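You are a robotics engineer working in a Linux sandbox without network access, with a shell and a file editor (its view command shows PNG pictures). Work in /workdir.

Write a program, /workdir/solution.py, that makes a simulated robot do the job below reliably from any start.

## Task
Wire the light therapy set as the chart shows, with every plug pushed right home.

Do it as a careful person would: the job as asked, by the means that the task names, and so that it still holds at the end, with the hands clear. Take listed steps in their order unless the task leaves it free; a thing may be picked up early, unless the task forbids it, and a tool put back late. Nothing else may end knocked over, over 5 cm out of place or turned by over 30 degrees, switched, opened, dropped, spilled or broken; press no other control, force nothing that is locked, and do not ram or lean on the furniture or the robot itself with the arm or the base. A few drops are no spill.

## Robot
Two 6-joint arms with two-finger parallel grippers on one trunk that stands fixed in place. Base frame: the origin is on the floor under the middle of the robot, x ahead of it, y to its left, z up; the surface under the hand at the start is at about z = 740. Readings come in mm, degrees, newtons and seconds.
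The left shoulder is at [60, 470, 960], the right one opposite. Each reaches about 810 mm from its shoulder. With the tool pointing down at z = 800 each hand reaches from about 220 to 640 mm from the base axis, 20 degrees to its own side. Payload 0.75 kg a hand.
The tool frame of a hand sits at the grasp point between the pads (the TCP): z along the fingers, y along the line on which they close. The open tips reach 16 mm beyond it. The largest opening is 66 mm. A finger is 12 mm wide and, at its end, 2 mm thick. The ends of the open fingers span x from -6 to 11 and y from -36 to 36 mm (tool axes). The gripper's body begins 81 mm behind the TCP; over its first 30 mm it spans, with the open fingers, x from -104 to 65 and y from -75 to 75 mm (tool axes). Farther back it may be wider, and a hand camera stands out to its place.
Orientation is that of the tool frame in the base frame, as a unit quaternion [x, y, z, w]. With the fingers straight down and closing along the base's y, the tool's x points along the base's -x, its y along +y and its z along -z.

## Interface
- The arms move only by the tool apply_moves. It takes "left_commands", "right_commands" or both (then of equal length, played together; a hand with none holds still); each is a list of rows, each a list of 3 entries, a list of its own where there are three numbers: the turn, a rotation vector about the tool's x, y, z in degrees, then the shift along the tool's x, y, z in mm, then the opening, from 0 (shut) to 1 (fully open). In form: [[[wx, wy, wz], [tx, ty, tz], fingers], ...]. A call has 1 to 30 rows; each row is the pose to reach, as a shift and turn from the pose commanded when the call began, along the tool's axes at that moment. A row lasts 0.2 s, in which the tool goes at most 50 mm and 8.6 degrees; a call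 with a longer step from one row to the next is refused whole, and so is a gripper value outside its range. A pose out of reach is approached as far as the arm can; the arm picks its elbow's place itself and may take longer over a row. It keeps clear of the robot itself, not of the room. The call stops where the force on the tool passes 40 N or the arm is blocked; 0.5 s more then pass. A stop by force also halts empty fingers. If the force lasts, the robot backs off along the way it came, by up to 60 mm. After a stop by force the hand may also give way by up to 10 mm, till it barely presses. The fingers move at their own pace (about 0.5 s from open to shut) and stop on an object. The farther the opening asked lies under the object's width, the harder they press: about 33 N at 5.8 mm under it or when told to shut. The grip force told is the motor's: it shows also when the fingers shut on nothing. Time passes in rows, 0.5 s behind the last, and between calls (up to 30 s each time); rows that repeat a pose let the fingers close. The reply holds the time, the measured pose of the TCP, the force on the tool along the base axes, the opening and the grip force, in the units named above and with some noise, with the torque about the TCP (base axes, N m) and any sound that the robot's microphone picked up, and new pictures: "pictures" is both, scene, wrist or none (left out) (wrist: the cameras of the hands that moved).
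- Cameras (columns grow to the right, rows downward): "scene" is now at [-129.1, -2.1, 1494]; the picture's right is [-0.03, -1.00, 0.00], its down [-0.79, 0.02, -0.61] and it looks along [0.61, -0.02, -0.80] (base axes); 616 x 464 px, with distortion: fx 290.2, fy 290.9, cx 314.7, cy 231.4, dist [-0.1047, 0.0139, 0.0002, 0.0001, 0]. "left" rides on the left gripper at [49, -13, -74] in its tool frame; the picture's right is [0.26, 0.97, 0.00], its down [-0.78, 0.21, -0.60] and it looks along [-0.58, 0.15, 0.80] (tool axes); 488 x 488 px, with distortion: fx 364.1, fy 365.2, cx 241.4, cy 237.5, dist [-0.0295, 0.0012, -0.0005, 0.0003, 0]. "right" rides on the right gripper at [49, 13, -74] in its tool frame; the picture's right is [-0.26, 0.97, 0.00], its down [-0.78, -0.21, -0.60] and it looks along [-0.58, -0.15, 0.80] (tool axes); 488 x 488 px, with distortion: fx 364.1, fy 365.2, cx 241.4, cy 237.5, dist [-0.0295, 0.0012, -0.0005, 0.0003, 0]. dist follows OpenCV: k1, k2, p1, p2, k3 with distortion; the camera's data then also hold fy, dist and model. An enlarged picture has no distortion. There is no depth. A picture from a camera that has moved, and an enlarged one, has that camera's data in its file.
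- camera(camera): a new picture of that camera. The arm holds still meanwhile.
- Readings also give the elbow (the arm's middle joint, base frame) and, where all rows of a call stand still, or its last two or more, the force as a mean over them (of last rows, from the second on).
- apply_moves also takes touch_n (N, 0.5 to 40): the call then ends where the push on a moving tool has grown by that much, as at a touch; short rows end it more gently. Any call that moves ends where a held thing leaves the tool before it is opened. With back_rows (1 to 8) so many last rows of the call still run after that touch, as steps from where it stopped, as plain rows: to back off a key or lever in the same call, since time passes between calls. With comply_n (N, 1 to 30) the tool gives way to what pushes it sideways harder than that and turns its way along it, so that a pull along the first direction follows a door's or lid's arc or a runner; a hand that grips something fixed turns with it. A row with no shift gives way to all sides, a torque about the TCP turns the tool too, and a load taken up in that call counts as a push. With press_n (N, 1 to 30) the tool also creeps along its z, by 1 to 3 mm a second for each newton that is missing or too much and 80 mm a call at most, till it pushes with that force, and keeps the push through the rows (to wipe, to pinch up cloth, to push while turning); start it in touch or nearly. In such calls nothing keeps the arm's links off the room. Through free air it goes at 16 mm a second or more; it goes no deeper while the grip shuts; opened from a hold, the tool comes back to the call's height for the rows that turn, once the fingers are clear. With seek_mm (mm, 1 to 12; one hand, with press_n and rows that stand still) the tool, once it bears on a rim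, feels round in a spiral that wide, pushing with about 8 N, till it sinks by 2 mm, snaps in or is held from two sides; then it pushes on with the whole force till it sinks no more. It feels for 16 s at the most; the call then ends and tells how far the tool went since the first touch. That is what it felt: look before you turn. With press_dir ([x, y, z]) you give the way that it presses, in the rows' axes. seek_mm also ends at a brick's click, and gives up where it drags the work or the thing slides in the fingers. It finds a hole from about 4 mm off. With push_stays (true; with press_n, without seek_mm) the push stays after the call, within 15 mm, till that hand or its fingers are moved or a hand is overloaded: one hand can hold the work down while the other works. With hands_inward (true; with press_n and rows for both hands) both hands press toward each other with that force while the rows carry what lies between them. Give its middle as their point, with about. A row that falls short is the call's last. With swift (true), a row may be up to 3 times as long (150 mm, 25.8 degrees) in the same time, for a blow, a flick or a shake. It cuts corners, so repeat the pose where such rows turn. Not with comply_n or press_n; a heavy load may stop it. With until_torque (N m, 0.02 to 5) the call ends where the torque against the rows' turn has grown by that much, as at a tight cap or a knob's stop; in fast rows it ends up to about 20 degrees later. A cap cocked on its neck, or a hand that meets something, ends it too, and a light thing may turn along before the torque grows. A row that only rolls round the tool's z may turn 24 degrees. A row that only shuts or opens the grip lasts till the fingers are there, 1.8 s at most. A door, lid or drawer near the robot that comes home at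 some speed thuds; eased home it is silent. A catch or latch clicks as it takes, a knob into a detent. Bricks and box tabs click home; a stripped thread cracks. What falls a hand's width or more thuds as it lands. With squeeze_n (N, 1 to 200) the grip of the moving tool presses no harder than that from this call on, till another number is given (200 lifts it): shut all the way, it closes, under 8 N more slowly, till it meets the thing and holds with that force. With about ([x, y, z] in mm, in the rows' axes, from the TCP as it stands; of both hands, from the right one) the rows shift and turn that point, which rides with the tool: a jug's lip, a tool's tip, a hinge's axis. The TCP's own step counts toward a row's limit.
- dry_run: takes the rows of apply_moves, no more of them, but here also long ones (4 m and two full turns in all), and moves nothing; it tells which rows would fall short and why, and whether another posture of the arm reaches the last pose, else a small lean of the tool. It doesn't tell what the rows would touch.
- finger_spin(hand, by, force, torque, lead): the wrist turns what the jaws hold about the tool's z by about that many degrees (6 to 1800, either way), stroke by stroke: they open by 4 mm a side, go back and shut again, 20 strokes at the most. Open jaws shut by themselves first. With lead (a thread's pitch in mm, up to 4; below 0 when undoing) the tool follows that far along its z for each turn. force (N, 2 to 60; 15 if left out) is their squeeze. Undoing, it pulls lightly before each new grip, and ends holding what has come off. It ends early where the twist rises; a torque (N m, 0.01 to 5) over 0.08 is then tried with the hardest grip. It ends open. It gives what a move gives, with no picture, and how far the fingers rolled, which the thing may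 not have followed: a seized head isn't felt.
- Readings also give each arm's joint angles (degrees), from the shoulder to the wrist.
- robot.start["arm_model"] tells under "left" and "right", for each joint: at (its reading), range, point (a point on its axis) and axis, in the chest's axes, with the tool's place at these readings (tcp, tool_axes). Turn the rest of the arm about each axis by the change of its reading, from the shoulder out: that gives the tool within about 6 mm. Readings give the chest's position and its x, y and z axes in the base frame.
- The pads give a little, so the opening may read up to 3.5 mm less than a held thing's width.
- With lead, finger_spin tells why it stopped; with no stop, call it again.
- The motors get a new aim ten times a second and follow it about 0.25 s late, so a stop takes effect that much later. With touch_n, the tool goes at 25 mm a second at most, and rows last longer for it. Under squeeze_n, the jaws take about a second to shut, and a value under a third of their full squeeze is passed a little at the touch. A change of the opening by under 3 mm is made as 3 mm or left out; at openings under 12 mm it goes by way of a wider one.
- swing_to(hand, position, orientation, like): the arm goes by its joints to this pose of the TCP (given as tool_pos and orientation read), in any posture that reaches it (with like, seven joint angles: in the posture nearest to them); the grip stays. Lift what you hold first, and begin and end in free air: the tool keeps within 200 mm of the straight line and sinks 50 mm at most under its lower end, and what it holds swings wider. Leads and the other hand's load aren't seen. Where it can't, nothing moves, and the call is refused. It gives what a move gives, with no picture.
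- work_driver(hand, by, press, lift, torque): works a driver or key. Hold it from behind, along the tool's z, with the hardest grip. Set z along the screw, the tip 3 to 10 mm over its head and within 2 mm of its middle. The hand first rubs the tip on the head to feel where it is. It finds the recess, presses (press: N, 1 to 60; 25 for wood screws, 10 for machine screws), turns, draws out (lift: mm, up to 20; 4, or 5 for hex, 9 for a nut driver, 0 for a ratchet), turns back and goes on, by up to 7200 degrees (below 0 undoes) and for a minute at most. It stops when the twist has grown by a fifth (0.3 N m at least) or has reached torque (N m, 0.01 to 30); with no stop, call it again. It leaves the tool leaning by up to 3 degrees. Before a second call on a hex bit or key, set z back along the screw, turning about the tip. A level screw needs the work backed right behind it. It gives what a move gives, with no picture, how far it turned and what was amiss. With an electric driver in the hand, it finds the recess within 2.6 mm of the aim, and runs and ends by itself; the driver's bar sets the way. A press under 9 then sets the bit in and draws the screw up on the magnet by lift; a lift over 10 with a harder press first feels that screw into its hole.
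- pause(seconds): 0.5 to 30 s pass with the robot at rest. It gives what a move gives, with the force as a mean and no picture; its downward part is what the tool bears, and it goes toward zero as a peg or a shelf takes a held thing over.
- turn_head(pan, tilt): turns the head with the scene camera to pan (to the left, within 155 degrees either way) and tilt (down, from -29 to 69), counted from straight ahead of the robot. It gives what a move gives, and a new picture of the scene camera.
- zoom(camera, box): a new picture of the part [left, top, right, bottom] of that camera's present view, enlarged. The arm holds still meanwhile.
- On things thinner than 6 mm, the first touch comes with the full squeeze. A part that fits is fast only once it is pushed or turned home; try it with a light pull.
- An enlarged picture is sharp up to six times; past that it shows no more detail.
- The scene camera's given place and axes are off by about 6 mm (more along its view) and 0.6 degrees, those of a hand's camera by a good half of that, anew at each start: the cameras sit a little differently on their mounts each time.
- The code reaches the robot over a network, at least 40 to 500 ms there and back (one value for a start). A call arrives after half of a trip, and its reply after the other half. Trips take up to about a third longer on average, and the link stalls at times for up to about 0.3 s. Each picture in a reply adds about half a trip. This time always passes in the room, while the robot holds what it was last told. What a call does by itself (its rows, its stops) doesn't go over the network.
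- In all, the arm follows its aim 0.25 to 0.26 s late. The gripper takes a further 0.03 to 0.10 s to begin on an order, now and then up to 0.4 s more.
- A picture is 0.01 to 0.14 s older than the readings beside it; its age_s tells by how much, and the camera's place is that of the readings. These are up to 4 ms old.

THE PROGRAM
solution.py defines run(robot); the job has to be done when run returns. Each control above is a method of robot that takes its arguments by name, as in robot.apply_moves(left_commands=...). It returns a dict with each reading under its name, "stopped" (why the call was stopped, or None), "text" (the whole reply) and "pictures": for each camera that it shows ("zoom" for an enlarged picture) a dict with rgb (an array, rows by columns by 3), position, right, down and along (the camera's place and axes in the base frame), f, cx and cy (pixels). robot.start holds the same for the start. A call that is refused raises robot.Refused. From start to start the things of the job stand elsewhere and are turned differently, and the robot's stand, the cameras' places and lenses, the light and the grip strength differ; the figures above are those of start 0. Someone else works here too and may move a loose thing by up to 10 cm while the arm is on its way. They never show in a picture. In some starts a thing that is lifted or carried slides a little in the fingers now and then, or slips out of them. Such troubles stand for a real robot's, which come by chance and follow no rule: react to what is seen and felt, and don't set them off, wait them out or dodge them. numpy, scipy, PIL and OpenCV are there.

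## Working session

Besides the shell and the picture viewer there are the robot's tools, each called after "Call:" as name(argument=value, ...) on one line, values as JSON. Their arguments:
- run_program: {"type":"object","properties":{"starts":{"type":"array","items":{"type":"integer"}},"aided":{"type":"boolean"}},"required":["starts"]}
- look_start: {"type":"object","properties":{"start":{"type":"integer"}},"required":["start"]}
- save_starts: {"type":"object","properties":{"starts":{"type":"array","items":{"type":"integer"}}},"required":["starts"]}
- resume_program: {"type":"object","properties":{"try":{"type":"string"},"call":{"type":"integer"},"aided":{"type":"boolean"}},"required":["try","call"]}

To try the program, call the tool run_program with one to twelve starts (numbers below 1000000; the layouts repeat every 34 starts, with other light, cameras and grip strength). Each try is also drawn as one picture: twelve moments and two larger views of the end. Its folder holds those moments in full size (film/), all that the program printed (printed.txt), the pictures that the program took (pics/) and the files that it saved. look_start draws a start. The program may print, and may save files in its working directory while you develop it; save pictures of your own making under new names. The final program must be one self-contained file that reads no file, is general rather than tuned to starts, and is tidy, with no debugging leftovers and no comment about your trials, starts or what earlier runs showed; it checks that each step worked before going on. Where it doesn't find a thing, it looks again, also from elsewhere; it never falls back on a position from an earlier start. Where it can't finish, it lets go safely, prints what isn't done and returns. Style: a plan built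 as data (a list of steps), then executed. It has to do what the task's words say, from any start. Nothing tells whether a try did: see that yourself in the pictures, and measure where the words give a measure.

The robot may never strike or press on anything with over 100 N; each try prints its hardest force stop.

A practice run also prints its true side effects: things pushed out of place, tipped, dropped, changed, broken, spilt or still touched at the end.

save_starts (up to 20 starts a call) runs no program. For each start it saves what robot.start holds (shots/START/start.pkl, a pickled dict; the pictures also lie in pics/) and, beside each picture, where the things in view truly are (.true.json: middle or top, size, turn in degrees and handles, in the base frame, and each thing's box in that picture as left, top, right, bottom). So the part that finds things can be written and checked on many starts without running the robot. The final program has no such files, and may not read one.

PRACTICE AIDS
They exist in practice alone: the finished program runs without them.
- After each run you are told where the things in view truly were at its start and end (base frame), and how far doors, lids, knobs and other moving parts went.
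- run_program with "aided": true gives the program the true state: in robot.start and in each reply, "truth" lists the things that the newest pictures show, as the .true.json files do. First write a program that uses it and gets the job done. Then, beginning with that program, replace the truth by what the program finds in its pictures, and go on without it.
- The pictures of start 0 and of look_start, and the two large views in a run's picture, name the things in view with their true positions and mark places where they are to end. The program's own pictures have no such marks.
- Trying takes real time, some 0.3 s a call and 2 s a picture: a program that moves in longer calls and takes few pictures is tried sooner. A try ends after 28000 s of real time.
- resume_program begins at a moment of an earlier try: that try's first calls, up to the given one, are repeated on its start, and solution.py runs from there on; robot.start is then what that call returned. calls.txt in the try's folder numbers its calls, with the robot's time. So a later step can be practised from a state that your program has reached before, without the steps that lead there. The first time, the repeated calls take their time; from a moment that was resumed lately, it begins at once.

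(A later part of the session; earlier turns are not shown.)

```bash
cd /workdir && cat src/f_job.py
```

```text
# ---------------------------------------------------------------- the job

GRIP_BACK = 17.0  # from the front of a plug's body to where the fingers hold it
PICK_OPENING = 26.0
PITCHES, ROLLS = range(5, 51, 5), (0, -12, 12, -24, 24, -36, 36)
IN_HAND_VIEW = (6, 6, 4, 0.6, 0.6, 3)  # how far a device may lie from where a hand's camera expects it
SCENE_TILES = ([30, 140, 338, 372], [278, 140, 586, 372])


def grip_frame(pitch):
    """The tool in the frame of a lying plug, with the fingertips just clear of what it lies on."""
    tilt = math.radians(pitch)
    depth = 16 + (6 * abs(math.sin(tilt)) - PLUG_RADIUS + 0.7) / math.cos(tilt)
    return (Pose(p=[-GRIP_BACK, 0, 0]) * hand_frame(pitch)).ahead(0, 0, -depth)


def rolled(pose, degrees):
    return pose * Pose(turn([degrees, 0, 0]))


def upright(plug, up=UP):
    """The same plug with its frame rolled so that z is as near `up` as can be."""
    y = unit(np.cross(up, plug.R[:, 0]))
    return Pose(np.c_[plug.R[:, 0], y, np.cross(plug.R[:, 0], y)], plug.p)


def facing(point, orientation, distance):
    """The tool pose with these axes that has the point in the middle of its camera's picture."""
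    return Pose(orientation.R, point).ahead(*(np.array([0.62, 0, -0.78]) * distance - [49, 0, -74]))


def match_plug(view, colour, pose, sigma, reach, prior=None):
    """Fit a plug near a pose, trying its facets in several positions."""
    model = plug_model(colour)
    start = slide(view, model, pose, reach, solid=True)
    rough = Match(view, model, start, sigma, (14, 10, 6, 4), solid=True, prior=pose)
    return max((Match(view, model, rolled(rough.pose, roll), sigma, (4, 3, 2, 2), solid=True, prior=rolled(pose, roll))
                for roll in (-7.5, 0, 7.5)), key=lambda match: match.share(0))


class Job:
    def __init__(self, robot):
        self.link = Link(robot)
        self.arms = [Arm(self.link, name) for name in SIDE]
        self.devices = therapy_set()
        self.plugged, self.views, self.false_plugs = set(), [], []

    # -- getting about

    def clearance(self, tool, opening=PICK_OPENING):
        """The hand's distance from the nearest device."""
        points = tool(np.vstack([PALM, *fingers(opening), *[(f[:4] + f[4:]) / 2 for f in fingers(opening)]]))
        return min([device.clearance(points).min() for device in self.devices.values() if device.pose] + [99])

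    def effort(self, arm, tools, opening=PICK_OPENING):
        """How awkward the worst of these poses is, for the arm's reach and for the room round the hand."""
        strain = max(arm.strain(tool) for tool in tools)
        if strain == math.inf:
            return strain
        room = min(self.clearance(tool, opening) for tool in tools)
        return math.inf if room < 3 else strain + (max(10 - room, 0) / 4) ** 2

    def travel(self, arm, goal, step=35.0):
        """Go to a pose along the lowest arch that clears the devices."""
        line = arm.line(goal, step)
        ends = min(self.clearance(arm.pose(), arm.opening), self.clearance(goal, arm.opening))
        for height in (0, 30, 60, 100, 150):
            rises = np.minimum(2.5 * np.sin(np.linspace(0, np.pi, len(line) + 1)[1:]), 1) * height
            poses = [pose.moved(UP * rise) for pose, rise in zip(line, rises)]
            if min(self.clearance(pose, arm.opening) for pose in poses) >= min(20, ends - 1):
                break
        arm.follow(poses)

    def park(self, arm):
        rest = Pose(p=[250, 380 * arm.side, 1050]) * hand_frame(0)
        if norm(arm.pose().p - rest.p) > 40:
            if arm.pose().p[2] < TABLE + 110:
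                arm.go(arm.pose().moved([0, 0, 50]), learn=False)
            arm.opening = FULL_OPENING
            self.travel(arm, rest, 42)

    # -- looking

    def survey(self):
        """With both arms out of the way, look the table over and bring the devices' places up to date."""
        for arm in self.arms:
            self.park(arm)
        self.views = [View(self.link.call("zoom", camera="scene", box=box)["pictures"]["zoom"]) for box in SCENE_TILES]
        placed = []
        for device in self.devices.values():
            match = None
            if device.pose:
                guess = Pose.level([*device.pose.p[:2], TABLE], device.pose.yaw)
                match = max((Match(view, device.model, settle_on_table(view, slide(view, device.model, guess, 12)),
                                   ON_TABLE, (6, 4, 2, 2)) for view in self.views), key=lambda m: m.agree.sum())
            if not match or match.share() < 0.45:
                match = find_device(self.views, device, placed)
            trace("survey", device.name, match and (match.pose.p, round(match.pose.yaw, 1), round(match.share(), 2)))
            if not match or match.share() < 0.35:
                raise Setback(f"the {device.name} is not to be seen")
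            device.pose = match.pose
            placed.append(device)

    def loose_plugs(self, colour):
        """The plugs of one colour that the last survey shows lying about, surest first."""
        found = []
        for view in self.views:
            taken = [view.on_level(view.project(self.devices[name].socket(shade).ahead(-14).p), BOARD_TOP + PLUG_RADIUS)
                     for name, shade in self.plugged] + self.false_plugs
            for score, pose in spot_plugs(view, colour, (470, 0), (250, 620)):
                middle = pose.ahead(-14).p
                under = min(device.clearance([pose.ahead(-14).moved([0, 0, -10]).p])[0] for device in self.devices.values())
                if under > 4 and all(norm((middle - p)[:2]) > 18 for p in taken):
                    match = Match(view, plug_model(colour), pose, (3, 3, 0.1, 0.1, 0.1, 8), (3, 2, 2), solid=True)
                    found.append((score + 0.3 * match.share(0), match.pose))
        plugs = []
        for score, pose in sorted(found, key=lambda pair: -pair[0]):
            trace("  candidate", colour, score, pose.p, pose.yaw)
            if score > max(0.75, max(s for s, _ in found) - 0.15) and all(norm(pose.p - p.p) > 16 for p in plugs):
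                plugs.append(pose)
        return plugs[:2]

    def calibrate(self, arm):
        """Find the offsets of the arm's joints and of its camera, from views of devices that stand still."""
        outer = self.devices["power pack" if arm.side > 0 else "timer"]
        stands = [(self.devices["controller"], [(0, 10, 0, 300), (-50, 20, 0, 270), (-25, 38, 0, 230), (0, 28, -22, 210),
                                                (0, 28, 22, 210), (-15, 15, 0, 190), (15, 25, 15, 220)]),
                  (outer, [(0, 0, 0, 250), (-30, 12, 0, 190), (20, 5, 20, 190)])]
        sights, grips = [], []
        for index, (device, stances) in enumerate(stands):
            guess = device.pose
            target = guess([0, 30 * arm.side if len(device.sockets) > 1 else 0, 45])
            for yaw, pitch, roll, distance in stances:
                tools = [facing(target, Pose.level(target, guess.yaw + (yaw - more) * arm.side)
                                * hand_frame(pitch + more / 3, roll * arm.side), distance) for more in (0, 15, 30, -15)]
                tools = [tool for tool in tools if arm.strain(tool) < 4 and self.clearance(tool, FULL_OPENING) > 25]
                if not tools:
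                    continue
                self.travel(arm, tools[0])
                view = arm.look()
                hand = Match(view, [(finger, LIGHTER) for finger in fingers(FULL_OPENING)], view.tool,
                             (3, 3, 3, 0.4, 0.4, 0.4), (16, 10, 5, 3, 2))
                arm.hide_fingers(view)
                start = slide(view, device.model, guess, 70 if len(sights) < 2 else 40)
                match = Match(view, device.model, start, (15, 15, 15, 5, 5, 5), (14, 10, 6, 4, 3, 2, 2))
                trace("cal", device.name, (yaw, pitch, roll), round(match.share(), 2), (guess.inverse() * match.pose).vector(),
                      (view.tool.inverse() * hand.pose).vector(), round(hand.share(), 2))
                if match.share() > 0.45:
                    sights.append((index, view.joints, view.camera.inverse() * match.pose, match.firmness))
                    grips.append(view.camera.inverse() * hand.pose)
                    guess = self.adjust(arm, [device.pose for device, _ in stands], sights, grips)[index]
        if len(sights) < 4:
            raise Setback(f"the {arm.name} hand's camera could not be calibrated")

    @staticmethod
    def adjust(arm, places, sights, grips):
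        """Fit the arm's offsets, and the devices' places as this arm sees them, to all sights so far."""
        floor = np.diag(np.square([0.5, 0.5, 0.5, 0.2, 0.2, 0.2]))
        weights = [np.linalg.cholesky(np.linalg.inv(np.linalg.inv(firm + 1e-3 * np.eye(6)) + floor)).T for *_, firm in sights]
        hand = np.median([(arm.lens * grip).p for grip in grips], axis=0)

        def moved(x):
            return [place * Pose.level([dx, dy, 0], turned) for place, (dx, dy, turned) in zip(places, x[12:].reshape(-1, 3))]

        def misses(x):
            mount, poses = Pose.small(x[6:12]), moved(x)
            seen = [weight @ (poses[index].inverse() * forward(arm.side, q + x[:6]) * mount * arm.lens * sight).vector()
                    for (index, q, sight, _), weight in zip(sights, weights)]
            return np.r_[np.ravel(seen), mount(hand) / 0.8, x / ([3] * 9 + [0.4] * 3 + [8, 8, 2] * len(places))]

        fit = least_squares(misses, np.r_[arm.offsets, arm.mount, np.zeros(3 * len(places))], loss="soft_l1", f_scale=2)
        arm.offsets, arm.mount = fit.x[:6], fit.x[6:12]
        trace("   ", fit.x, round(fit.cost, 1))
        return moved(fit.x)

    def inspect(self, arm, device, colour):
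        """Look at a socket from close by with the empty hand, and note just where its device stands."""
        socket = device.socket(colour)
        tools = [facing(socket.p, Pose.level(socket.p, socket.yaw - yaw * arm.side) * hand_frame(pitch), 190)
                 for yaw in (0, 15, -15, 30) for pitch in (15, 25, 5, 35)]
        arm.opening = FULL_OPENING
        self.travel(arm, min(tools, key=lambda tool: max(self.effort(arm, [tool], FULL_OPENING), 1)))
        view = arm.hide_fingers(arm.look())
        match = Match(view, device.model, slide(view, device.model, device.pose, 40), IN_HAND_VIEW)
        trace("inspect", device.name, round(match.share(), 2), (device.pose.inverse() * match.pose).vector(), match.pose.p)
        if match.share() < 0.4:
            raise Setback(f"the {device.name} is not where it was")
        device.pose = match.pose

    # -- planning

    def pick_effort(self, arm, plug, pitch):
        tool = plug * grip_frame(pitch)
        return self.effort(arm, [tool, tool.ahead(0, 0, -60), tool.moved([0, 0, 50])])

    def insert_effort(self, arm, socket, colour, grip, roll):
        home = rolled(socket, roll)
        tools = [home * grip, home.ahead(-PIN_LENGTH[colour] - 45) * grip, (home * grip).ahead(0, 0, -45)]
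        return self.effort(arm, tools) + 0.5 * arm.strain(home.ahead(12) * grip) + (roll / 25) ** 2

    def ways_in(self, socket, colour):
        """For each arm and pitch of the hand that can do it: the effort of plugging in, and the best roll."""
        ways = []
        for arm in self.arms:
            for pitch in PITCHES:
                effort, roll = min((self.insert_effort(arm, socket, colour, grip_frame(pitch), roll), roll) for roll in ROLLS)
                if effort < math.inf:
                    ways.append((effort + ((pitch - 22) / 15) ** 2, arm, pitch, roll))
        return ways

    def best_way(self, plug, ways):
        return min(((effort + self.pick_effort(arm, plug, pitch), arm, pitch, roll) for effort, arm, pitch, roll in ways),
                   key=lambda way: way[0], default=(math.inf,))

    def free_spots(self, colour):
        """Places and headings at which a plug can be laid on flat, bare ground, with their clutter."""
        grid = np.dstack([*np.meshgrid(np.arange(230, 560, 2.0), np.arange(-400, 400, 2.0), indexing="ij"),
                          np.full((165, 400), BOARD_TOP)])
        image = np.zeros(grid.shape, np.float32)
        for view in self.views:
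            pixels = view.project(grid)
            image[view.shows(pixels)] = view.sample(pixels)[view.shows(pixels)]
        clutter = np.max([tint(image, shade) * (0.5 if shade == colour else 1) for shade in PIN_LENGTH], axis=0)
        wood = (image[..., 0] > 1.15 * image[..., 2]).astype(float)
        patch = np.array([(x, y, 0) for x in range(-44, int(PIN_LENGTH[colour]) + 8, 2) for y in range(-20, 21, 2)])
        for x in range(300, 500, 15):
            for y in range(-240, 241, 20):
                for yaw in range(-90, 91, 30):
                    points = Pose.level([x, y, BOARD_TOP], yaw)(patch)
                    i, j = np.clip(np.round((points[:, :2] - grid[0, 0, :2]) / 2).astype(int), 0, [164, 399]).T
                    on_board = wood[i, j].mean()
                    cost = 60 * clutter[i, j].mean() + 15 * min(on_board, 1 - on_board)
                    if cost < 4 and min(device.clearance(points[::7]).min() for device in self.devices.values()) > 15:
                        yield cost, Pose.level([x, y, (BOARD_TOP if on_board > 0.5 else TABLE) + PLUG_RADIUS], yaw)

    def plan_ferry(self, colour, plugs, ways):
        """Which arm carries which plug to where, so that it can then be taken with a grip that plugs it in."""
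        takes = [(self.pick_effort(arm, plug, pitch) + ((pitch - 20) / 30) ** 2, arm, plug, pitch)
                 for arm in self.arms for plug in plugs for pitch in range(-30, 51, 10)]
        takes = sorted((take for take in takes if take[0] < math.inf), key=lambda take: take[0])[:8]
        ways, best = sorted(ways, key=lambda way: way[0])[:3], (math.inf,)
        for cost, spot in sorted(self.free_spots(colour), key=lambda pair: pair[0]):
            cost += max(self.best_way(spot * Pose.level([0, 0, 0], yaw), ways)[0] for yaw in (-20, 20))
            for effort, arm, plug, pitch in takes:
                total = cost + effort + norm(spot.p - plug.p) / 100 + abs(wrap(spot.yaw - plug.yaw)) / 60
                if total < best[0]:
                    best = min(best, (total + self.pick_effort(arm, spot, pitch), arm, plug, pitch, spot), key=lambda b: b[0])
        if best[0] == math.inf:
            raise Setback(f"no hand can bring a {colour} plug within reach")
        return best[1:]

    # -- handling plugs

    def pick(self, arm, colour, plug, pitch):
        """Take up a lying plug; gives its pose in the tool's frame."""
        grip = grip_frame(pitch)
        arm.opening = 50
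        self.travel(arm, (plug * grip).ahead(0, 0, -65))
        view = arm.hide_fingers(arm.look())
        spots = [pose for _, pose in spot_plugs(view, colour, plug.p, (55, 55), 1.0)[:3]] + [plug]
        matches = [match_plug(view, colour, pose, (8, 8, 6, 8, 3, 12), 15) for pose in spots]
        match = max(matches, key=lambda m: m.share(0) - norm(m.pose.p - plug.p) / 200)
        trace("hover", [round(m.share(0), 2) for m in matches], match.pose.p, (plug.inverse() * upright(match.pose)).vector())
        if match.share(0) < 0.5:
            self.false_plugs.append(plug.ahead(-14).p)
            raise Setback(f"no {colour} plug lies there")
        plug = upright(match.pose)
        if self.pick_effort(arm, plug, pitch) == math.inf:
            raise Setback(f"the {colour} plug now lies out of this grip's reach")
        arm.opening = PICK_OPENING
        arm.go((plug * grip).ahead(0, 0, -22), 15)
        view = arm.hide_fingers(arm.look(plug([[8, 0, 0], [-44, 0, 0]]), 170))
        match = match_plug(view, colour, plug, (4, 4, 3, 8, 2, 5), 40)
        trace("close", round(match.share(0), 2), match.pose.p, (plug.inverse() * upright(match.pose)).vector())
        if match.share(0) < 0.5:
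            raise Setback(f"the {colour} plug has moved")
        plug = upright(match.pose)
        tool = plug * grip
        for back in (10, 4):
            arm.go(tool.ahead(0, 0, -back), 8)
        for _ in range(3):
            arm.go(tool, learn=False)
            trace("down", arm.pose().p - tool.p, arm.value("wrist_force"))
            if abs(arm.pose().p[2] - tool.p[2]) < 1.0:
                break
        arm.grip(0)
        held = arm.pose().inverse() * plug
        held = Pose(grip.inverse().R, held.p * [1, 0, 1])
        trace("shut", arm.value("width"), held.p)
        if not 11 < arm.value("width") < 16:
            arm.grip(PICK_OPENING)
            raise Setback(f"the fingers did not shut on the {colour} plug alone")
        arm.go(arm.pose().moved([0, 0, 45]), 12)
        return held

    def holding(self, arm):
        return arm.opening == 0 and arm.value("width") > 9

    def lay_down(self, arm, held, spot):
        tool = spot * held.inverse()
        self.travel(arm, tool.moved([0, 0, 45]), 22)
        arm.go(tool.moved([0, 0, 6]), 10)
        arm.go(tool.moved([0, 0, 0.5]), learn=False)
        arm.grip(PICK_OPENING)
        arm.go(arm.pose().ahead(0, 0, -45), 12)

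    def sight(self, arm, device, colour, held, reach):
        """One picture of the held plug and of its socket: gives the plug's pose in the tool's frame."""
        if not self.holding(arm):
            raise Setback(f"the {colour} plug slipped out of the fingers")
        plug, socket, model = arm.pose() * held, device.socket(colour), plug_model(colour)
        view = arm.look(np.vstack([plug(model[1][0]), socket(ring(0, DISC_RADIUS + reach / 5))]))
        arm.hide_fingers(view, both=False)
        fit = match_plug(view, colour, view.tool * held, (3, 1, 2, 8, 4, 0.5), 30)
        plug = upright(fit.pose, np.cross(fit.pose.R[:, 0], view.tool.R[:, 1]))
        trace("sight plug", round(fit.share(0), 2), round(fit.share(1), 2), ((view.tool * held).inverse() * plug).vector())
        if fit.share(0) < 0.25:
            raise Setback(f"the {colour} plug has shifted in the fingers")
        arm.hide_fingers(view)
        for points in (model[0][0], model[1][0], lathe([(0, HOLE_RADIUS[colour] - 0.4), (PIN_LENGTH[colour], HOLE_RADIUS[colour] - 0.4)], 12)):
            view.hide(plug(points))
        marks = socket_model(colour)
        match = Match(view, marks, slide(view, marks, socket, reach), (3, 3, 3, 0.01, 0.01, 0.01), (8, 5, 3, 2, 2), prior=socket)
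        trace("sight socket", [round(match.share(k), 2) for k in range(3)], (socket.inverse() * match.pose).p)
        save(view, [fit, match])  # dev
        if match.share() < 0.3:
            raise Setback(f"the {device.name}'s socket is not where it was")
        device.pose = device.pose.moved(match.pose.p - socket.p)
        return view.tool.inverse() * plug

    def insert(self, arm, device, colour, held, roll):
        pin = PIN_LENGTH[colour]

        def tool(depth):
            return rolled(device.socket(colour), roll).ahead(depth - pin) * held.inverse()

        def tip():
            return (device.socket(colour).inverse() * arm.pose() * held)([pin, 0, 0])

        def show(tag):  # dev
            P = device.socket(colour).inverse() * arm.pose() * held  # dev
            trace(f"#{_N[0]}", tag, "tip", tip(), "tilt", np.degrees(P.R[1:, 0]), "F", device.pose.R.T @ arm.value("wrist_force"), tr(self.link, device.name, device.socket(colour).p, colour))  # dev

        self.travel(arm, tool(-55).moved([0, 0, 40]), 22)
        arm.go(tool(-42).moved([0, 0, 7]), 12)
        held = self.sight(arm, device, colour, held, 45)
        arm.go(tool(-26), 8)
        arm.go(tool(-19))
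        held = self.sight(arm, device, colour, held, 20)
        show("sighted")
        for attempt in range(6):
            for depth in (-12, -7, -3) if attempt == 0 else (-7, -3):
                arm.go(tool(depth))
                show(f"at {depth}")
            arm.go(tool(2), learn=False)
            show("poke 2")
            arm.go(tool(5), learn=False)
            show("poke 5")
            if tip()[0] < 3:
                arm.follow([tool(tip()[0] + 2)], push=(device.pose.R[:, 0] * 3, device.socket(colour).p))
                show("poke F")
            if tip()[0] > 3:
                break
            arm.look(device.socket(colour)(ring(0, 25)))
        else:
            raise Setback(f"the {colour} pin did not find the {device.name}'s socket")
        snaps, force = self.link.snaps, 0.0
        while self.link.snaps == snaps and force < 22 and tip()[0] < pin + 12:
            depth = tip()[0]
            arm.follow([tool(depth + (5 if force == 0 and depth < pin - 8 else 2))], push=(device.pose.R[:, 0] * force, device.socket(colour).p))
            show(f"F={force}")
            if tip()[0] - depth < 1:
                force += 1.5
        arm.follow([arm.pose()], learn=False)
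        show("relax")
        arm.grip(34)
        arm.go(arm.pose().ahead(0, 0, -30), 10)
        socket = device.socket(colour)
        view = arm.hide_fingers(arm.look(socket([[-44, 0, 0], [0, 0, 22], [0, 0, -15]]), 170))
        fit = match_plug(view, colour, socket, (6, 3, 3, 8, 2, 2), 50)
        view.hide(fit.pose(plug_model(colour)[0][0]))
        marks = socket_model(colour)[:1]
        match = Match(view, marks, fit.pose, (3, 3, 3, 0.01, 0.01, 0.01), (14, 8, 5, 3, 2, 2))
        save(view, [fit, match])  # dev
        trace("RESULT", device.name, colour, "snap", self.link.snaps - snaps, "force", force, "gap", (match.pose.inverse() * fit.pose).p, fit.share(0), match.share(), "moved", (socket.inverse() * fit.pose).vector())
        arm.go(arm.pose().ahead(0, 0, -25), 15)

    def connect(self, name, colour):
        device = self.devices[name]
        self.survey()
        plugs, ways = self.loose_plugs(colour), self.ways_in(device.socket(colour), colour)
        if not plugs:
            self.false_plugs.clear()
            raise Setback(f"no loose {colour} plug is to be seen")
        (effort, *way), plug = min(((self.best_way(plug, ways), plug) for plug in plugs), key=lambda pair: pair[0][0])
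        trace("way", effort, [w.name if isinstance(w, Arm) else w for w in way], plug.p, "least", min(w[0] for w in ways))
        if effort > min(w[0] for w in ways) + 6:
            arm, plug, pitch, spot = self.plan_ferry(colour, plugs, ways)
            trace("ferry", arm.name, plug.p, pitch, spot.p, spot.yaw)
            self.lay_down(arm, self.pick(arm, colour, plug, pitch), spot)
            return False
        arm, pitch, roll = way
        self.inspect(arm, device, colour)
        self.insert(arm, device, colour, self.pick(arm, colour, plug, pitch), roll)
        self.plugged.add((name, colour))
        return True


PLAN = [("controller", "black"), ("power pack", "black"), ("controller", "blue"), ("blue panel", "blue"),
        ("controller", "red"), ("red panel", "red"), ("controller", "yellow"), ("timer", "yellow")]


def run(robot):
    job = Job(robot)
    job.link.call("turn_head", pan=0, tilt=50)
    job.survey()
    for arm in job.arms:
        job.calibrate(arm)
        job.park(arm)
    for step in PLAN:
        for _ in range(3):
            trace("STEP", step)
            try:
                if job.connect(*step):
                    break
            except Setback as setback:
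                trace("SETBACK", setback)
                for arm in job.arms:
                    if arm.opening == 0:
                        arm.go(arm.pose().moved([-25, 0, 0]), 10, learn=False)
                        arm.grip(PICK_OPENING)
    job.survey()
```

```bash
cd /workdir && cat src/c_view.py src/d_fit.py src/e_things.py dev/trace.py dev/load.py dev/dv.py
```

```text
# ---------------------------------------------------------------- pictures and edge models

class View:
    """A picture with its camera."""

    def __init__(self, picture):
        self.image = picture["rgb"].astype(np.float32)
        u, _, vt = np.linalg.svd(np.array([picture["right"], picture["down"], picture["along"]], float).T)
        self.camera = Pose(u @ vt, picture["position"])
        self.f = np.array([picture["f"], picture.get("fy", picture["f"])])
        self.centre = np.array([picture["cx"], picture["cy"]])
        self.dist = np.array(picture.get("dist", np.zeros(5)), float)
        self.size = np.array(self.image.shape[1::-1])
        self.hidden = np.zeros(self.image.shape[:2], np.uint8)

    def project(self, points):
        local = (np.asarray(points, float) - self.camera.p) @ self.camera.R
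        x = local[..., :2] / np.maximum(local[..., 2:], 1e-3)
        r2 = np.minimum((x * x).sum(-1, keepdims=True), 3.0)
        k1, k2, p1, p2 = self.dist[:4]
        x = x * (1 + k1 * r2 + k2 * r2 * r2 + 2 * (x @ [p2, p1])[..., None]) + r2 * [p2, p1]
        return x * self.f + self.centre

    def ray(self, pixels):
        pixels = np.asarray(pixels, float)
        x = ((pixels - self.centre) / self.f).reshape(-1, 1, 2)
        x = cv2.undistortPoints(x, np.eye(3), self.dist).reshape(-1, 2)
        return unit(np.c_[x, np.ones(len(x))] @ self.camera.R.T).reshape(pixels.shape[:-1] + (3,))

    def on_level(self, pixels, z):
        ray = self.ray(pixels)
        return self.camera.p + ray * ((z - self.camera.p[2]) / np.minimum(ray[..., 2:], -1e-3))

    def shows(self, pixels, margin=2):
        return ((pixels > margin) & (pixels < self.size - 1 - margin)).all(-1)

    def hide(self, points, margin=2):
        """Mark what a convex body covers."""
        hull = cv2.convexHull(np.clip(self.project(points), -1e4, 1e4).astype(np.int32))
        cv2.fillConvexPoly(self.hidden, hull, 1)
        cv2.polylines(self.hidden, [hull], True, 1, 2 * margin + 1)

    def open_at(self, pixels):
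        u, v = np.moveaxis(np.clip(np.round(pixels), 0, self.size - 1).astype(int), -1, 0)
        return self.shows(pixels) & (self.hidden[v, u] == 0)

    def box_round(self, points, least):
        """A box of the picture's own shape, at least so many pixels wide, that holds these points."""
        pixels = self.project(points)
        low, high = pixels.min(0), pixels.max(0)
        half = self.size / 2 * min(1.0, max(least / self.size[0], *((high - low) / self.size)))
        middle = np.clip((low + high) / 2, half, self.size - half)
        return np.round(np.r_[middle - half, middle + half]).astype(int).tolist()

    def sample(self, pixels, image=None):
        pixels = pixels.astype(np.float32)
        return cv2.remap(self.image if image is None else image, pixels[..., 0], pixels[..., 1],
                         cv2.INTER_LINEAR, borderMode=cv2.BORDER_REPLICATE)



# A model is a list of (points, colour): a convex shape, and the way the colour
# changes from inside its outline to outside.

def ring(x, radius, sides=32):
    angle = np.arange(sides) * 2 * np.pi / sides
    return np.c_[np.full(sides, float(x)), radius * np.cos(angle), radius * np.sin(angle)]


def lathe(profile, sides):
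    return np.vstack([ring(x, radius, sides) for x, radius in profile])


def plate(half_width, low, high):
    """An upright rectangle from the point low = (x, z) to high."""
    return np.array([[x, y, z] for x, z in (low, high) for y in (-half_width, half_width)], float)


def casing(depth, width, height, feet=3.0, radius=4.5):
    """A box with rounded edges, from the foot of its front face's middle."""
    ways = unit([w for w in np.ndindex(3, 3, 3) if any(w)])
    core = np.array([depth, width, height - feet]) / 2 - radius
    corners = [(core + ways * radius) * (np.array(s) * 2 - 1) for s in np.ndindex(2, 2, 2)]
    return np.vstack(corners) + [depth / 2, 0, (height + feet) / 2]


def outline(view, model, pose, spacing=3.0, solid=False):
    """Points along the model's outlines: in its own frame, in the picture, and the outward
    direction and colour change at each. The shapes of a solid hide each other's outlines."""
    parts, hulls = [], []
    for points, colour in model:
        pixels = np.clip(view.project(pose(points)), -1e4, 1e4)
        order = cv2.convexHull(pixels.astype(np.float32), returnPoints=False)[:, 0]
        order = np.append(order, order[0])
        length = np.r_[0, np.cumsum(np.linalg.norm(np.diff(pixels[order], axis=0), axis=1) + 1e-6)]
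        count = int(np.clip(length[-1] / spacing, 8, 300))
        at = (np.arange(count) + 0.5) * length[-1] / count
        here = np.array([np.interp(at, length, points[order, k]) for k in range(3)]).T
        along = unit(np.diff(points[order], axis=0))[np.searchsorted(length, at) - 1]
        seen = view.project(pose(here))
        tangent = unit(view.project(pose(here + 0.1 * along)) - seen)
        parts.append(np.c_[here, seen, tangent[:, 1], -tangent[:, 0], np.tile(unit(colour), (count, 1)),
                           np.full(count, len(parts))])
        hulls.append(pixels[order].astype(np.float32))
    rows = np.vstack(parts)
    if solid:
        rows = rows[[all(k == row[10] or cv2.pointPolygonTest(hull, tuple(row[3:5]), True) < -2
                         for k, hull in enumerate(hulls)) for row in rows]]
    return rows[:, :3], rows[:, 3:5], rows[:, 5:7], rows[:, 7:10], rows[:, 10].astype(int)


def nearest_edges(view, pixels, outward, colours, reach):
    """How far out the picture's edge lies from each outline point, and how clear it is (0 to 1)."""
    steps = np.arange(-reach - 2, reach + 2.1, 0.5)
    strip = view.sample(pixels[:, None] + steps[None, :, None] * outward[:, None])
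    strip = cv2.GaussianBlur(strip, (0, 1), 1.5)
    change = ((strip[:, 2:] - strip[:, :-2]) * colours[:, None]).sum(2)
    steps, rows = steps[1:-1], np.arange(len(pixels))
    best = (change * np.exp(-0.5 * (steps / reach) ** 2))[:, 1:-1].argmax(1) + 1
    before, peak, after = (change[rows, best + k] for k in (-1, 0, 1))
    offset = steps[best] + 0.5 * np.clip(0.5 * (before - after) / np.minimum(before - 2 * peak + after, -1e-6), -1, 1)
    return offset, np.clip((peak - 3) / 8, 0, 1) * view.open_at(pixels)


class Match:
    """A model fitted to a picture's edges. Sigma is how far each of the pose's six values may stray."""

    def __init__(self, view, model, pose, sigma, reaches=(10, 6, 4, 3, 2, 2), solid=False, prior=None):
        prior, stiffness = prior or pose, np.diag(1 / np.square(sigma))
        for reach in reaches:
            points, pixels, outward, colours, self.shape = outline(view, model, pose, solid=solid)
            offset, clear = nearest_edges(view, pixels, outward, colours, reach)
            slopes = np.array([((view.project((pose * Pose.small(d))(points)) - pixels) * outward).sum(1) / 0.01
                               for d in np.eye(6) * 0.01]).T
            strayed, step = (prior.inverse() * pose).vector(), np.zeros(6)
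            for width in np.geomspace(reach * 1.5, max(0.8, reach / 4), 6):
                weight = 0.2 * clear / (1 + ((offset - slopes @ step) / width) ** 2) ** 2
                self.firmness = slopes.T @ (slopes * weight[:, None])
                step = np.linalg.solve(self.firmness + stiffness, slopes.T @ (weight * offset) - stiffness @ strayed)
            pose = pose * Pose.small(step)
        self.pose, self.pixels, self.miss = pose, pixels, offset - slopes @ step
        self.agree, self.open = clear * np.exp(-0.5 * (self.miss / 0.8) ** 2), view.open_at(pixels)

    def share(self, shape=None):
        """The part of the outline, or of one shape's, that the picture bears out. What is
        hidden doesn't count, so long as a third is in view."""
        chosen = np.ones(len(self.shape), bool) if shape is None else self.shape == shape
        return float(self.agree[chosen].sum()) / max(self.open[chosen].sum(), chosen.sum() / 3, 1)


def slide(view, model, pose, reach, solid=False):
    """The pose swung round the camera, by up to `reach` pixels, to where the outline fits best."""
    _, pixels, outward, colours, _ = outline(view, model, pose, solid=solid)
    image = cv2.GaussianBlur(view.image, (0, 0), 2.0)
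    slopes = np.dstack([cv2.Sobel(image, -1, 1, 0), cv2.Sobel(image, -1, 0, 1)]) / 8
    slopes *= (view.hidden[..., None] == 0) / (np.linalg.norm(slopes, axis=2, keepdims=True) + 5)
    slopes = np.pad(slopes, ((2 * reach,) * 2, (2 * reach,) * 2, (0, 0)))
    score = np.zeros((2 * reach + 1,) * 2, np.float32)
    near = view.shows(pixels, 1 - reach)
    if not near.any():
        return pose
    for (u, v), way, colour in zip(np.round(pixels[near]).astype(int), outward[near], colours[near]):
        window = slopes[v + reach:v + 3 * reach + 1, u + reach:u + 3 * reach + 1]
        score += np.maximum(window @ np.outer(way, colour).ravel().astype(np.float32), 0) ** 2
    row, column = np.unravel_index(score.argmax(), score.shape)
    middle = pixels[near].mean(0)
    swing = turn(np.degrees(np.cross(view.ray(middle), view.ray(middle + [column - reach, row - reach]))))
    return Pose(swing @ pose.R, swing @ (pose.p - view.camera.p) + view.camera.p)


# ---------------------------------------------------------------- the things on the table

TABLE, BOARD_TOP = 740.0, 749.0
SOCKET_HEIGHT, DISC_RADIUS, PLUG_RADIUS = 30.0, 10.6, 7.5
PIN_LENGTH = {"black": 10.0, "blue": 30.0, "yellow": 14.0, "red": 30.0}
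HOLE_RADIUS = {"black": 3.15, "blue": 3.6, "yellow": 2.15, "red": 3.6}
LIGHTER, DARKER = (1, 1, 1), (-1, -1, -1)
TO_WHITE = {"black": LIGHTER, "blue": (1, 0.6, 0), "yellow": (0, 0, 1), "red": (0, 1, 1), "purple": (1, 1.3, 0.4)}
TO_PLAIN = {"black": LIGHTER, "blue": (1, 0, -1), "yellow": (0, -1, 1), "red": (-1, 1, 0)}


def tint(image, colour):
    """How surely (0 to 1) each pixel has this colour."""
    r, g, b = np.moveaxis(image, -1, 0)
    amount, low, high = {
        "red": lambda: ((r - np.maximum(g, b)) / (r + 20), 0.28, 0.45),
        "blue": lambda: ((b - r) / (b + 20), 0.2, 0.4),
        "yellow": lambda: ((np.minimum(r, g) - b) / (r + 20), 0.27, 0.4),
        "purple": lambda: ((np.minimum(r + 10, b - 15) - g) / (b + 20), 0.05, 0.12),
        "black": lambda: (-(r + g + b) / 3 - 3 * np.maximum(g - b - 4, 0), -135, -100),
    }[colour]()
    return np.clip((amount - low) / (high - low), 0, 1).astype(np.float32)


def plug_model(colour):
    """Body and sleeve of a plug; its frame is at the body's front, with x along the pin."""
    return [(lathe([(0, 6.5), (-1, PLUG_RADIUS), (-27, PLUG_RADIUS), (-28, 6.7)], 16), TO_PLAIN[colour]),
            (lathe([(-28, 4.5), (-38, 3.0)], 24), TO_PLAIN[colour])]


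def socket_model(colour):
    """The printed disc, the hole, and the bright rim round it."""
    return [(ring(0, DISC_RADIUS), TO_WHITE[colour]), (ring(0, HOLE_RADIUS[colour]), LIGHTER),
            (ring(0, HOLE_RADIUS[colour] + 0.8), np.negative(TO_WHITE[colour]))]


class Device:
    """A box with sockets; its frame is at the foot of its front face's middle, with x into it.
    The beacon is a colour and a point by which it is first picked out."""

    def __init__(self, name, size, sockets, marks, beacon, shade=DARKER, board=None):
        self.name, self.size, self.sockets, self.beacon = name, size, sockets, beacon
        self.blocks = [(0, size[0], size[1] / 2, size[2])] + ([board] if board else [])
        self.model = [(casing(*size), shade)] + marks
        for colour in sockets:
            self.model += [(points + self.place(colour), change) for points, change in socket_model(colour)]
        self.pose = None

    def place(self, colour):
        return np.array([0, self.sockets[colour], SOCKET_HEIGHT])

    def socket(self, colour):
        return self.pose.ahead(*self.place(colour))

    def clearance(self, points):
        x, y, z = self.pose.inverse()(points).T
        return np.min([np.max([front - x, x - back, abs(y) - half, z - top], axis=0)
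                       for front, back, half, top in self.blocks], axis=0)


def light_panel(colour):
    diodes = plate(49, (39.5, 65.5), (57.5, 139))
    return Device(f"{colour} panel", (85, 110, 60), {colour: 0}, [(diodes, TO_WHITE[colour])],
                  (colour, diodes.mean(0)), board=(38, 70, 55, 146))


def therapy_set():
    band, display = plate(104.3, (0, 60.2), (0, 79.3)), plate(29.7, (0, 57.8), (0, 77.7))
    devices = [Device("controller", (120, 220, 85), {"black": 78, "blue": 26, "yellow": -26, "red": -78},
                      [(band, TO_WHITE["purple"])], ("purple", band.mean(0))),
               light_panel("blue"), light_panel("red"),
               Device("timer", (85, 90, 85), {"yellow": 0}, [(display, LIGHTER)], ("yellow", [0, 0, SOCKET_HEIGHT])),
               Device("power pack", (100, 90, 62), {"black": 0}, [], ("black", [45, 0, 40]), shade=LIGHTER)]
    return {device.name: device for device in devices}


def on_table(points):
    x, y = points[..., 0], points[..., 1]
    return (x > 225) & (x < 760) & (abs(y) < 640)


def find_device(views, device, others):
    """The best fit of a device round the patches of its beacon's colour, or None."""
    colour, point = device.beacon
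    found = []
    for view in views:
        mask = cv2.morphologyEx((tint(view.image, colour) > 0.5).astype(np.uint8), cv2.MORPH_CLOSE, np.ones((3, 3)))
        size = 13 if colour == "black" else 4
        mask = cv2.morphologyEx(mask, cv2.MORPH_OPEN, np.ones((size, size)))
        _, _, stats, middles = cv2.connectedComponentsWithStats(mask)
        spots = view.on_level(middles[1:], TABLE + point[2]) if len(middles) > 1 else np.zeros((0, 3))
        spots = spots[np.argsort(-stats[1:, cv2.CC_STAT_AREA])]
        spots = [p for p in spots if on_table(p) and all(other.clearance([p])[0] > 10 for other in others)]
        for spot in spots[:6]:
            for yaw in range(-48, 49, 16):
                pose = slide(view, device.model, Pose.level(spot, yaw).ahead(*np.negative(point)), 12)
                found.append((Match(view, device.model, settle_on_table(view, pose), ON_TABLE, (8, 5, 3)), view))
    matches = [Match(view, device.model, match.pose, ON_TABLE, (3, 2, 2)) for match, view in
               sorted(found, key=lambda pair: -pair[0].share())[:4]]
    return max(matches, key=lambda match: match.share(), default=None)


ON_TABLE = (15, 15, 0.01, 0.01, 0.01, 10)


def settle_on_table(view, pose):
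    """The level pose on the table that looks the same from this camera."""
    return Pose.level(view.on_level(view.project(pose.p), TABLE), pose.yaw)


def plug_pattern(yaw, cell):
    """Weights that pick out a plug's body and sleeve, with nothing of its colour beside or before it."""
    steps = np.arange(-20, 21) * cell
    x, y = np.moveaxis(np.dstack(np.meshgrid(steps, steps, indexing="ij")) @ turn([0, 0, yaw])[:2, :2], -1, 0)
    x, y = x - 14, abs(y)
    zones = [((x > -27) & (x < -1) & (y < 6), 0.75), ((x > -42) & (x < -30) & (y < 2.2), 0.25),
             ((x > -27) & (x < -1) & (y > 10.5) & (y < 15), -0.7), ((x > 4) & (x < 11) & (y < 7), -0.3),
             ((x > -42) & (x < -34) & (y > 6) & (y < 11), -0.2)]
    return sum(zone * weight / zone.sum() for zone, weight in zones).astype(np.float32)


def spot_plugs(view, colour, middle, extent, cell=1.5):
    """Rough poses of the plugs of one colour that lie about the middle, likeliest first."""
    level = BOARD_TOP + PLUG_RADIUS
    xs, ys = (np.arange(m - e, m + e, cell) for m, e in zip(middle[:2], extent))
    grid = np.dstack([*np.meshgrid(xs, ys, indexing="ij"), np.full((len(xs), len(ys)), level)])
    pixels = view.project(grid)
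    chart = view.sample(pixels, tint(view.image, colour)) * view.shows(pixels)
    yaws = np.arange(0, 360, 10)
    scores = np.array([cv2.filter2D(chart, -1, plug_pattern(yaw, cell)) for yaw in yaws])
    best, poses = scores.max(0) * on_table(grid), []
    while best.max() > 0.5 and len(poses) < 8:
        i, j = np.unravel_index(best.argmax(), best.shape)
        poses.append((float(best[i, j]), Pose.level(grid[i, j], yaws[scores[:, i, j].argmax()]).ahead(14)))
        cv2.circle(best, (int(j), int(i)), int(16 / cell), 0, -1)
    return poses


import pickle, time
np.set_printoptions(suppress=True, linewidth=220, precision=2)
_LOG = open("trace.txt", "w"); _N = [0]
def trace(*a):
    print(*[np.round(x, 2) if isinstance(x, (float, np.floating)) else x for x in a], file=_LOG, flush=True)
def record(name, arguments, reply):
    _N[0] += 1
    r = dict(reply); r["pictures"] = {k: {a: b for a, b in p.items() if a != "rgb"} for k, p in reply.get("pictures", {}).items()}
    for k, p in reply.get("pictures", {}).items():
        cv2.imwrite(f"v{_N[0]:04d}_{k}.jpg", p["rgb"][..., ::-1], [cv2.IMWRITE_JPEG_QUALITY, 97])
    with open("calls.pkl", "ab") as f: pickle.dump((_N[0], name, arguments, r), f)
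    skip = ("clock", "left_", "right_", "chest", "head", "left joints", "right joints", "taken")
    extra = [l for l in reply["text"].split("\n") if not l.startswith(skip) and "times; it has" not in l and l]
    if extra or reply["stopped"]: trace(f"  #{_N[0]} {name}", reply["stopped"], extra)
def save(v, ms):
    im = np.ascontiguousarray(v.image[..., ::-1].astype(np.uint8))
    for m in ms:
        for p, a, o in zip(m.pixels, m.agree, m.open):
            if o: cv2.circle(im, tuple(np.round(p * 16).astype(int)), 14, (0, 255, 0) if a > .5 else (255, 0, 255), -1, cv2.LINE_AA, 4)
    cv2.imwrite(f"s{_N[0]:04d}.jpg", im); trace(f"  [s{_N[0]:04d}]")
def tr(link, name, p, colour):
    return [(t['name'][:10], [int(c) for c in t['centre']]) for t in link.last.get('truth', []) if 'centre' in t and ((t['name'] == colour + ' plug' and norm(t['centre'] - p) < 60) or all(w in t['name'] for w in name.split()))]
import pickle,sys,os
def lib(*extra):
    ns={'trace':lambda *a:None,'record':lambda *a:None,'__name__':'lib'}
    import glob
    src=''.join(open(f).read() for f in sorted(glob.glob('/workdir/src/*.py')))
    exec(compile(src,'lib','exec'),ns)
    for e in extra: exec(open(e).read(),ns)
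    ns['np'].set_printoptions(suppress=True,linewidth=220,precision=2)
    return ns
def calls(run):
    out={}
    with open(f'/workdir/runs/{run}/calls.pkl','rb') as f:
        while True:
            try: n,name,args,r=pickle.load(f)
            except EOFError: break
            out[n]=(name,args,r)
    return out
def pic(run,C,n,k=None):
    import cv2
    k=k or list(C[n][2]['pictures'])[0]
    p=dict(C[n][2]['pictures'][k]); p['rgb']=cv2.imread(f'/workdir/runs/{run}/v{n:04d}_{k}.jpg')[...,::-1].copy(); return p
import sys,re; sys.path.insert(0,'/workdir/dev')
from load import *
globals().update(lib())
import pickle
class FakeLink:
    def __init__(s,start): s.last=pickle.load(open(f'/workdir/shots/{start}/start.pkl','rb'))
def arms12():
    link=FakeLink(12); A={}
    for l in open('/workdir/dev/cal12.txt'):
        n=l.split()[0]; o,m=[eval(x) for x in re.findall(r'\[.*?\]',l)]
        A[n]=Arm(link,n); A[n].offsets=np.array(o); A[n].mount=np.array(m)
    return A
def getview(run,C,n,arm):
    k=n
    while 'left_tool_pos' not in C[k][2]: k-=1
    arm.link.last=C[k][2]
    return arm.view(pic(run,C,n))
def draw(v,m,scale=1,pts=None):
    im=cv2.resize(v.image[...,::-1].astype(np.uint8),None,fx=scale,fy=scale,interpolation=cv2.INTER_CUBIC)
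    for mm in (m if isinstance(m,list) else [m]):
        for p,a in zip(mm.pixels,mm.agree):
            if abs(p).max()<5000: cv2.circle(im,tuple(np.round(((p+.5)*scale-.5)*16).astype(int)),14,(0,255,0) if a>.5 else (255,0,255),-1,cv2.LINE_AA,4)
    for p in (pts if pts is not None else []): cv2.drawMarker(im,tuple(np.round(p*scale).astype(int)),(255,255,0),cv2.MARKER_CROSS,12)
    return im
def sheet(ims,cols,size=380,out='/workdir/dev/m.png'):
    ims=[cv2.resize(i,(size,int(size*i.shape[0]/i.shape[1])),interpolation=cv2.INTER_AREA) for i in ims]
    H=max(i.shape[0] for i in ims); ims=[cv2.copyMakeBorder(i,0,H-i.shape[0],0,0,0) for i in ims]
    while len(ims)%cols: ims.append(np.zeros_like(ims[0]))
    cv2.imwrite(out,np.vstack([np.hstack(ims[i:i+cols]) for i in range(0,len(ims),cols)]))
```

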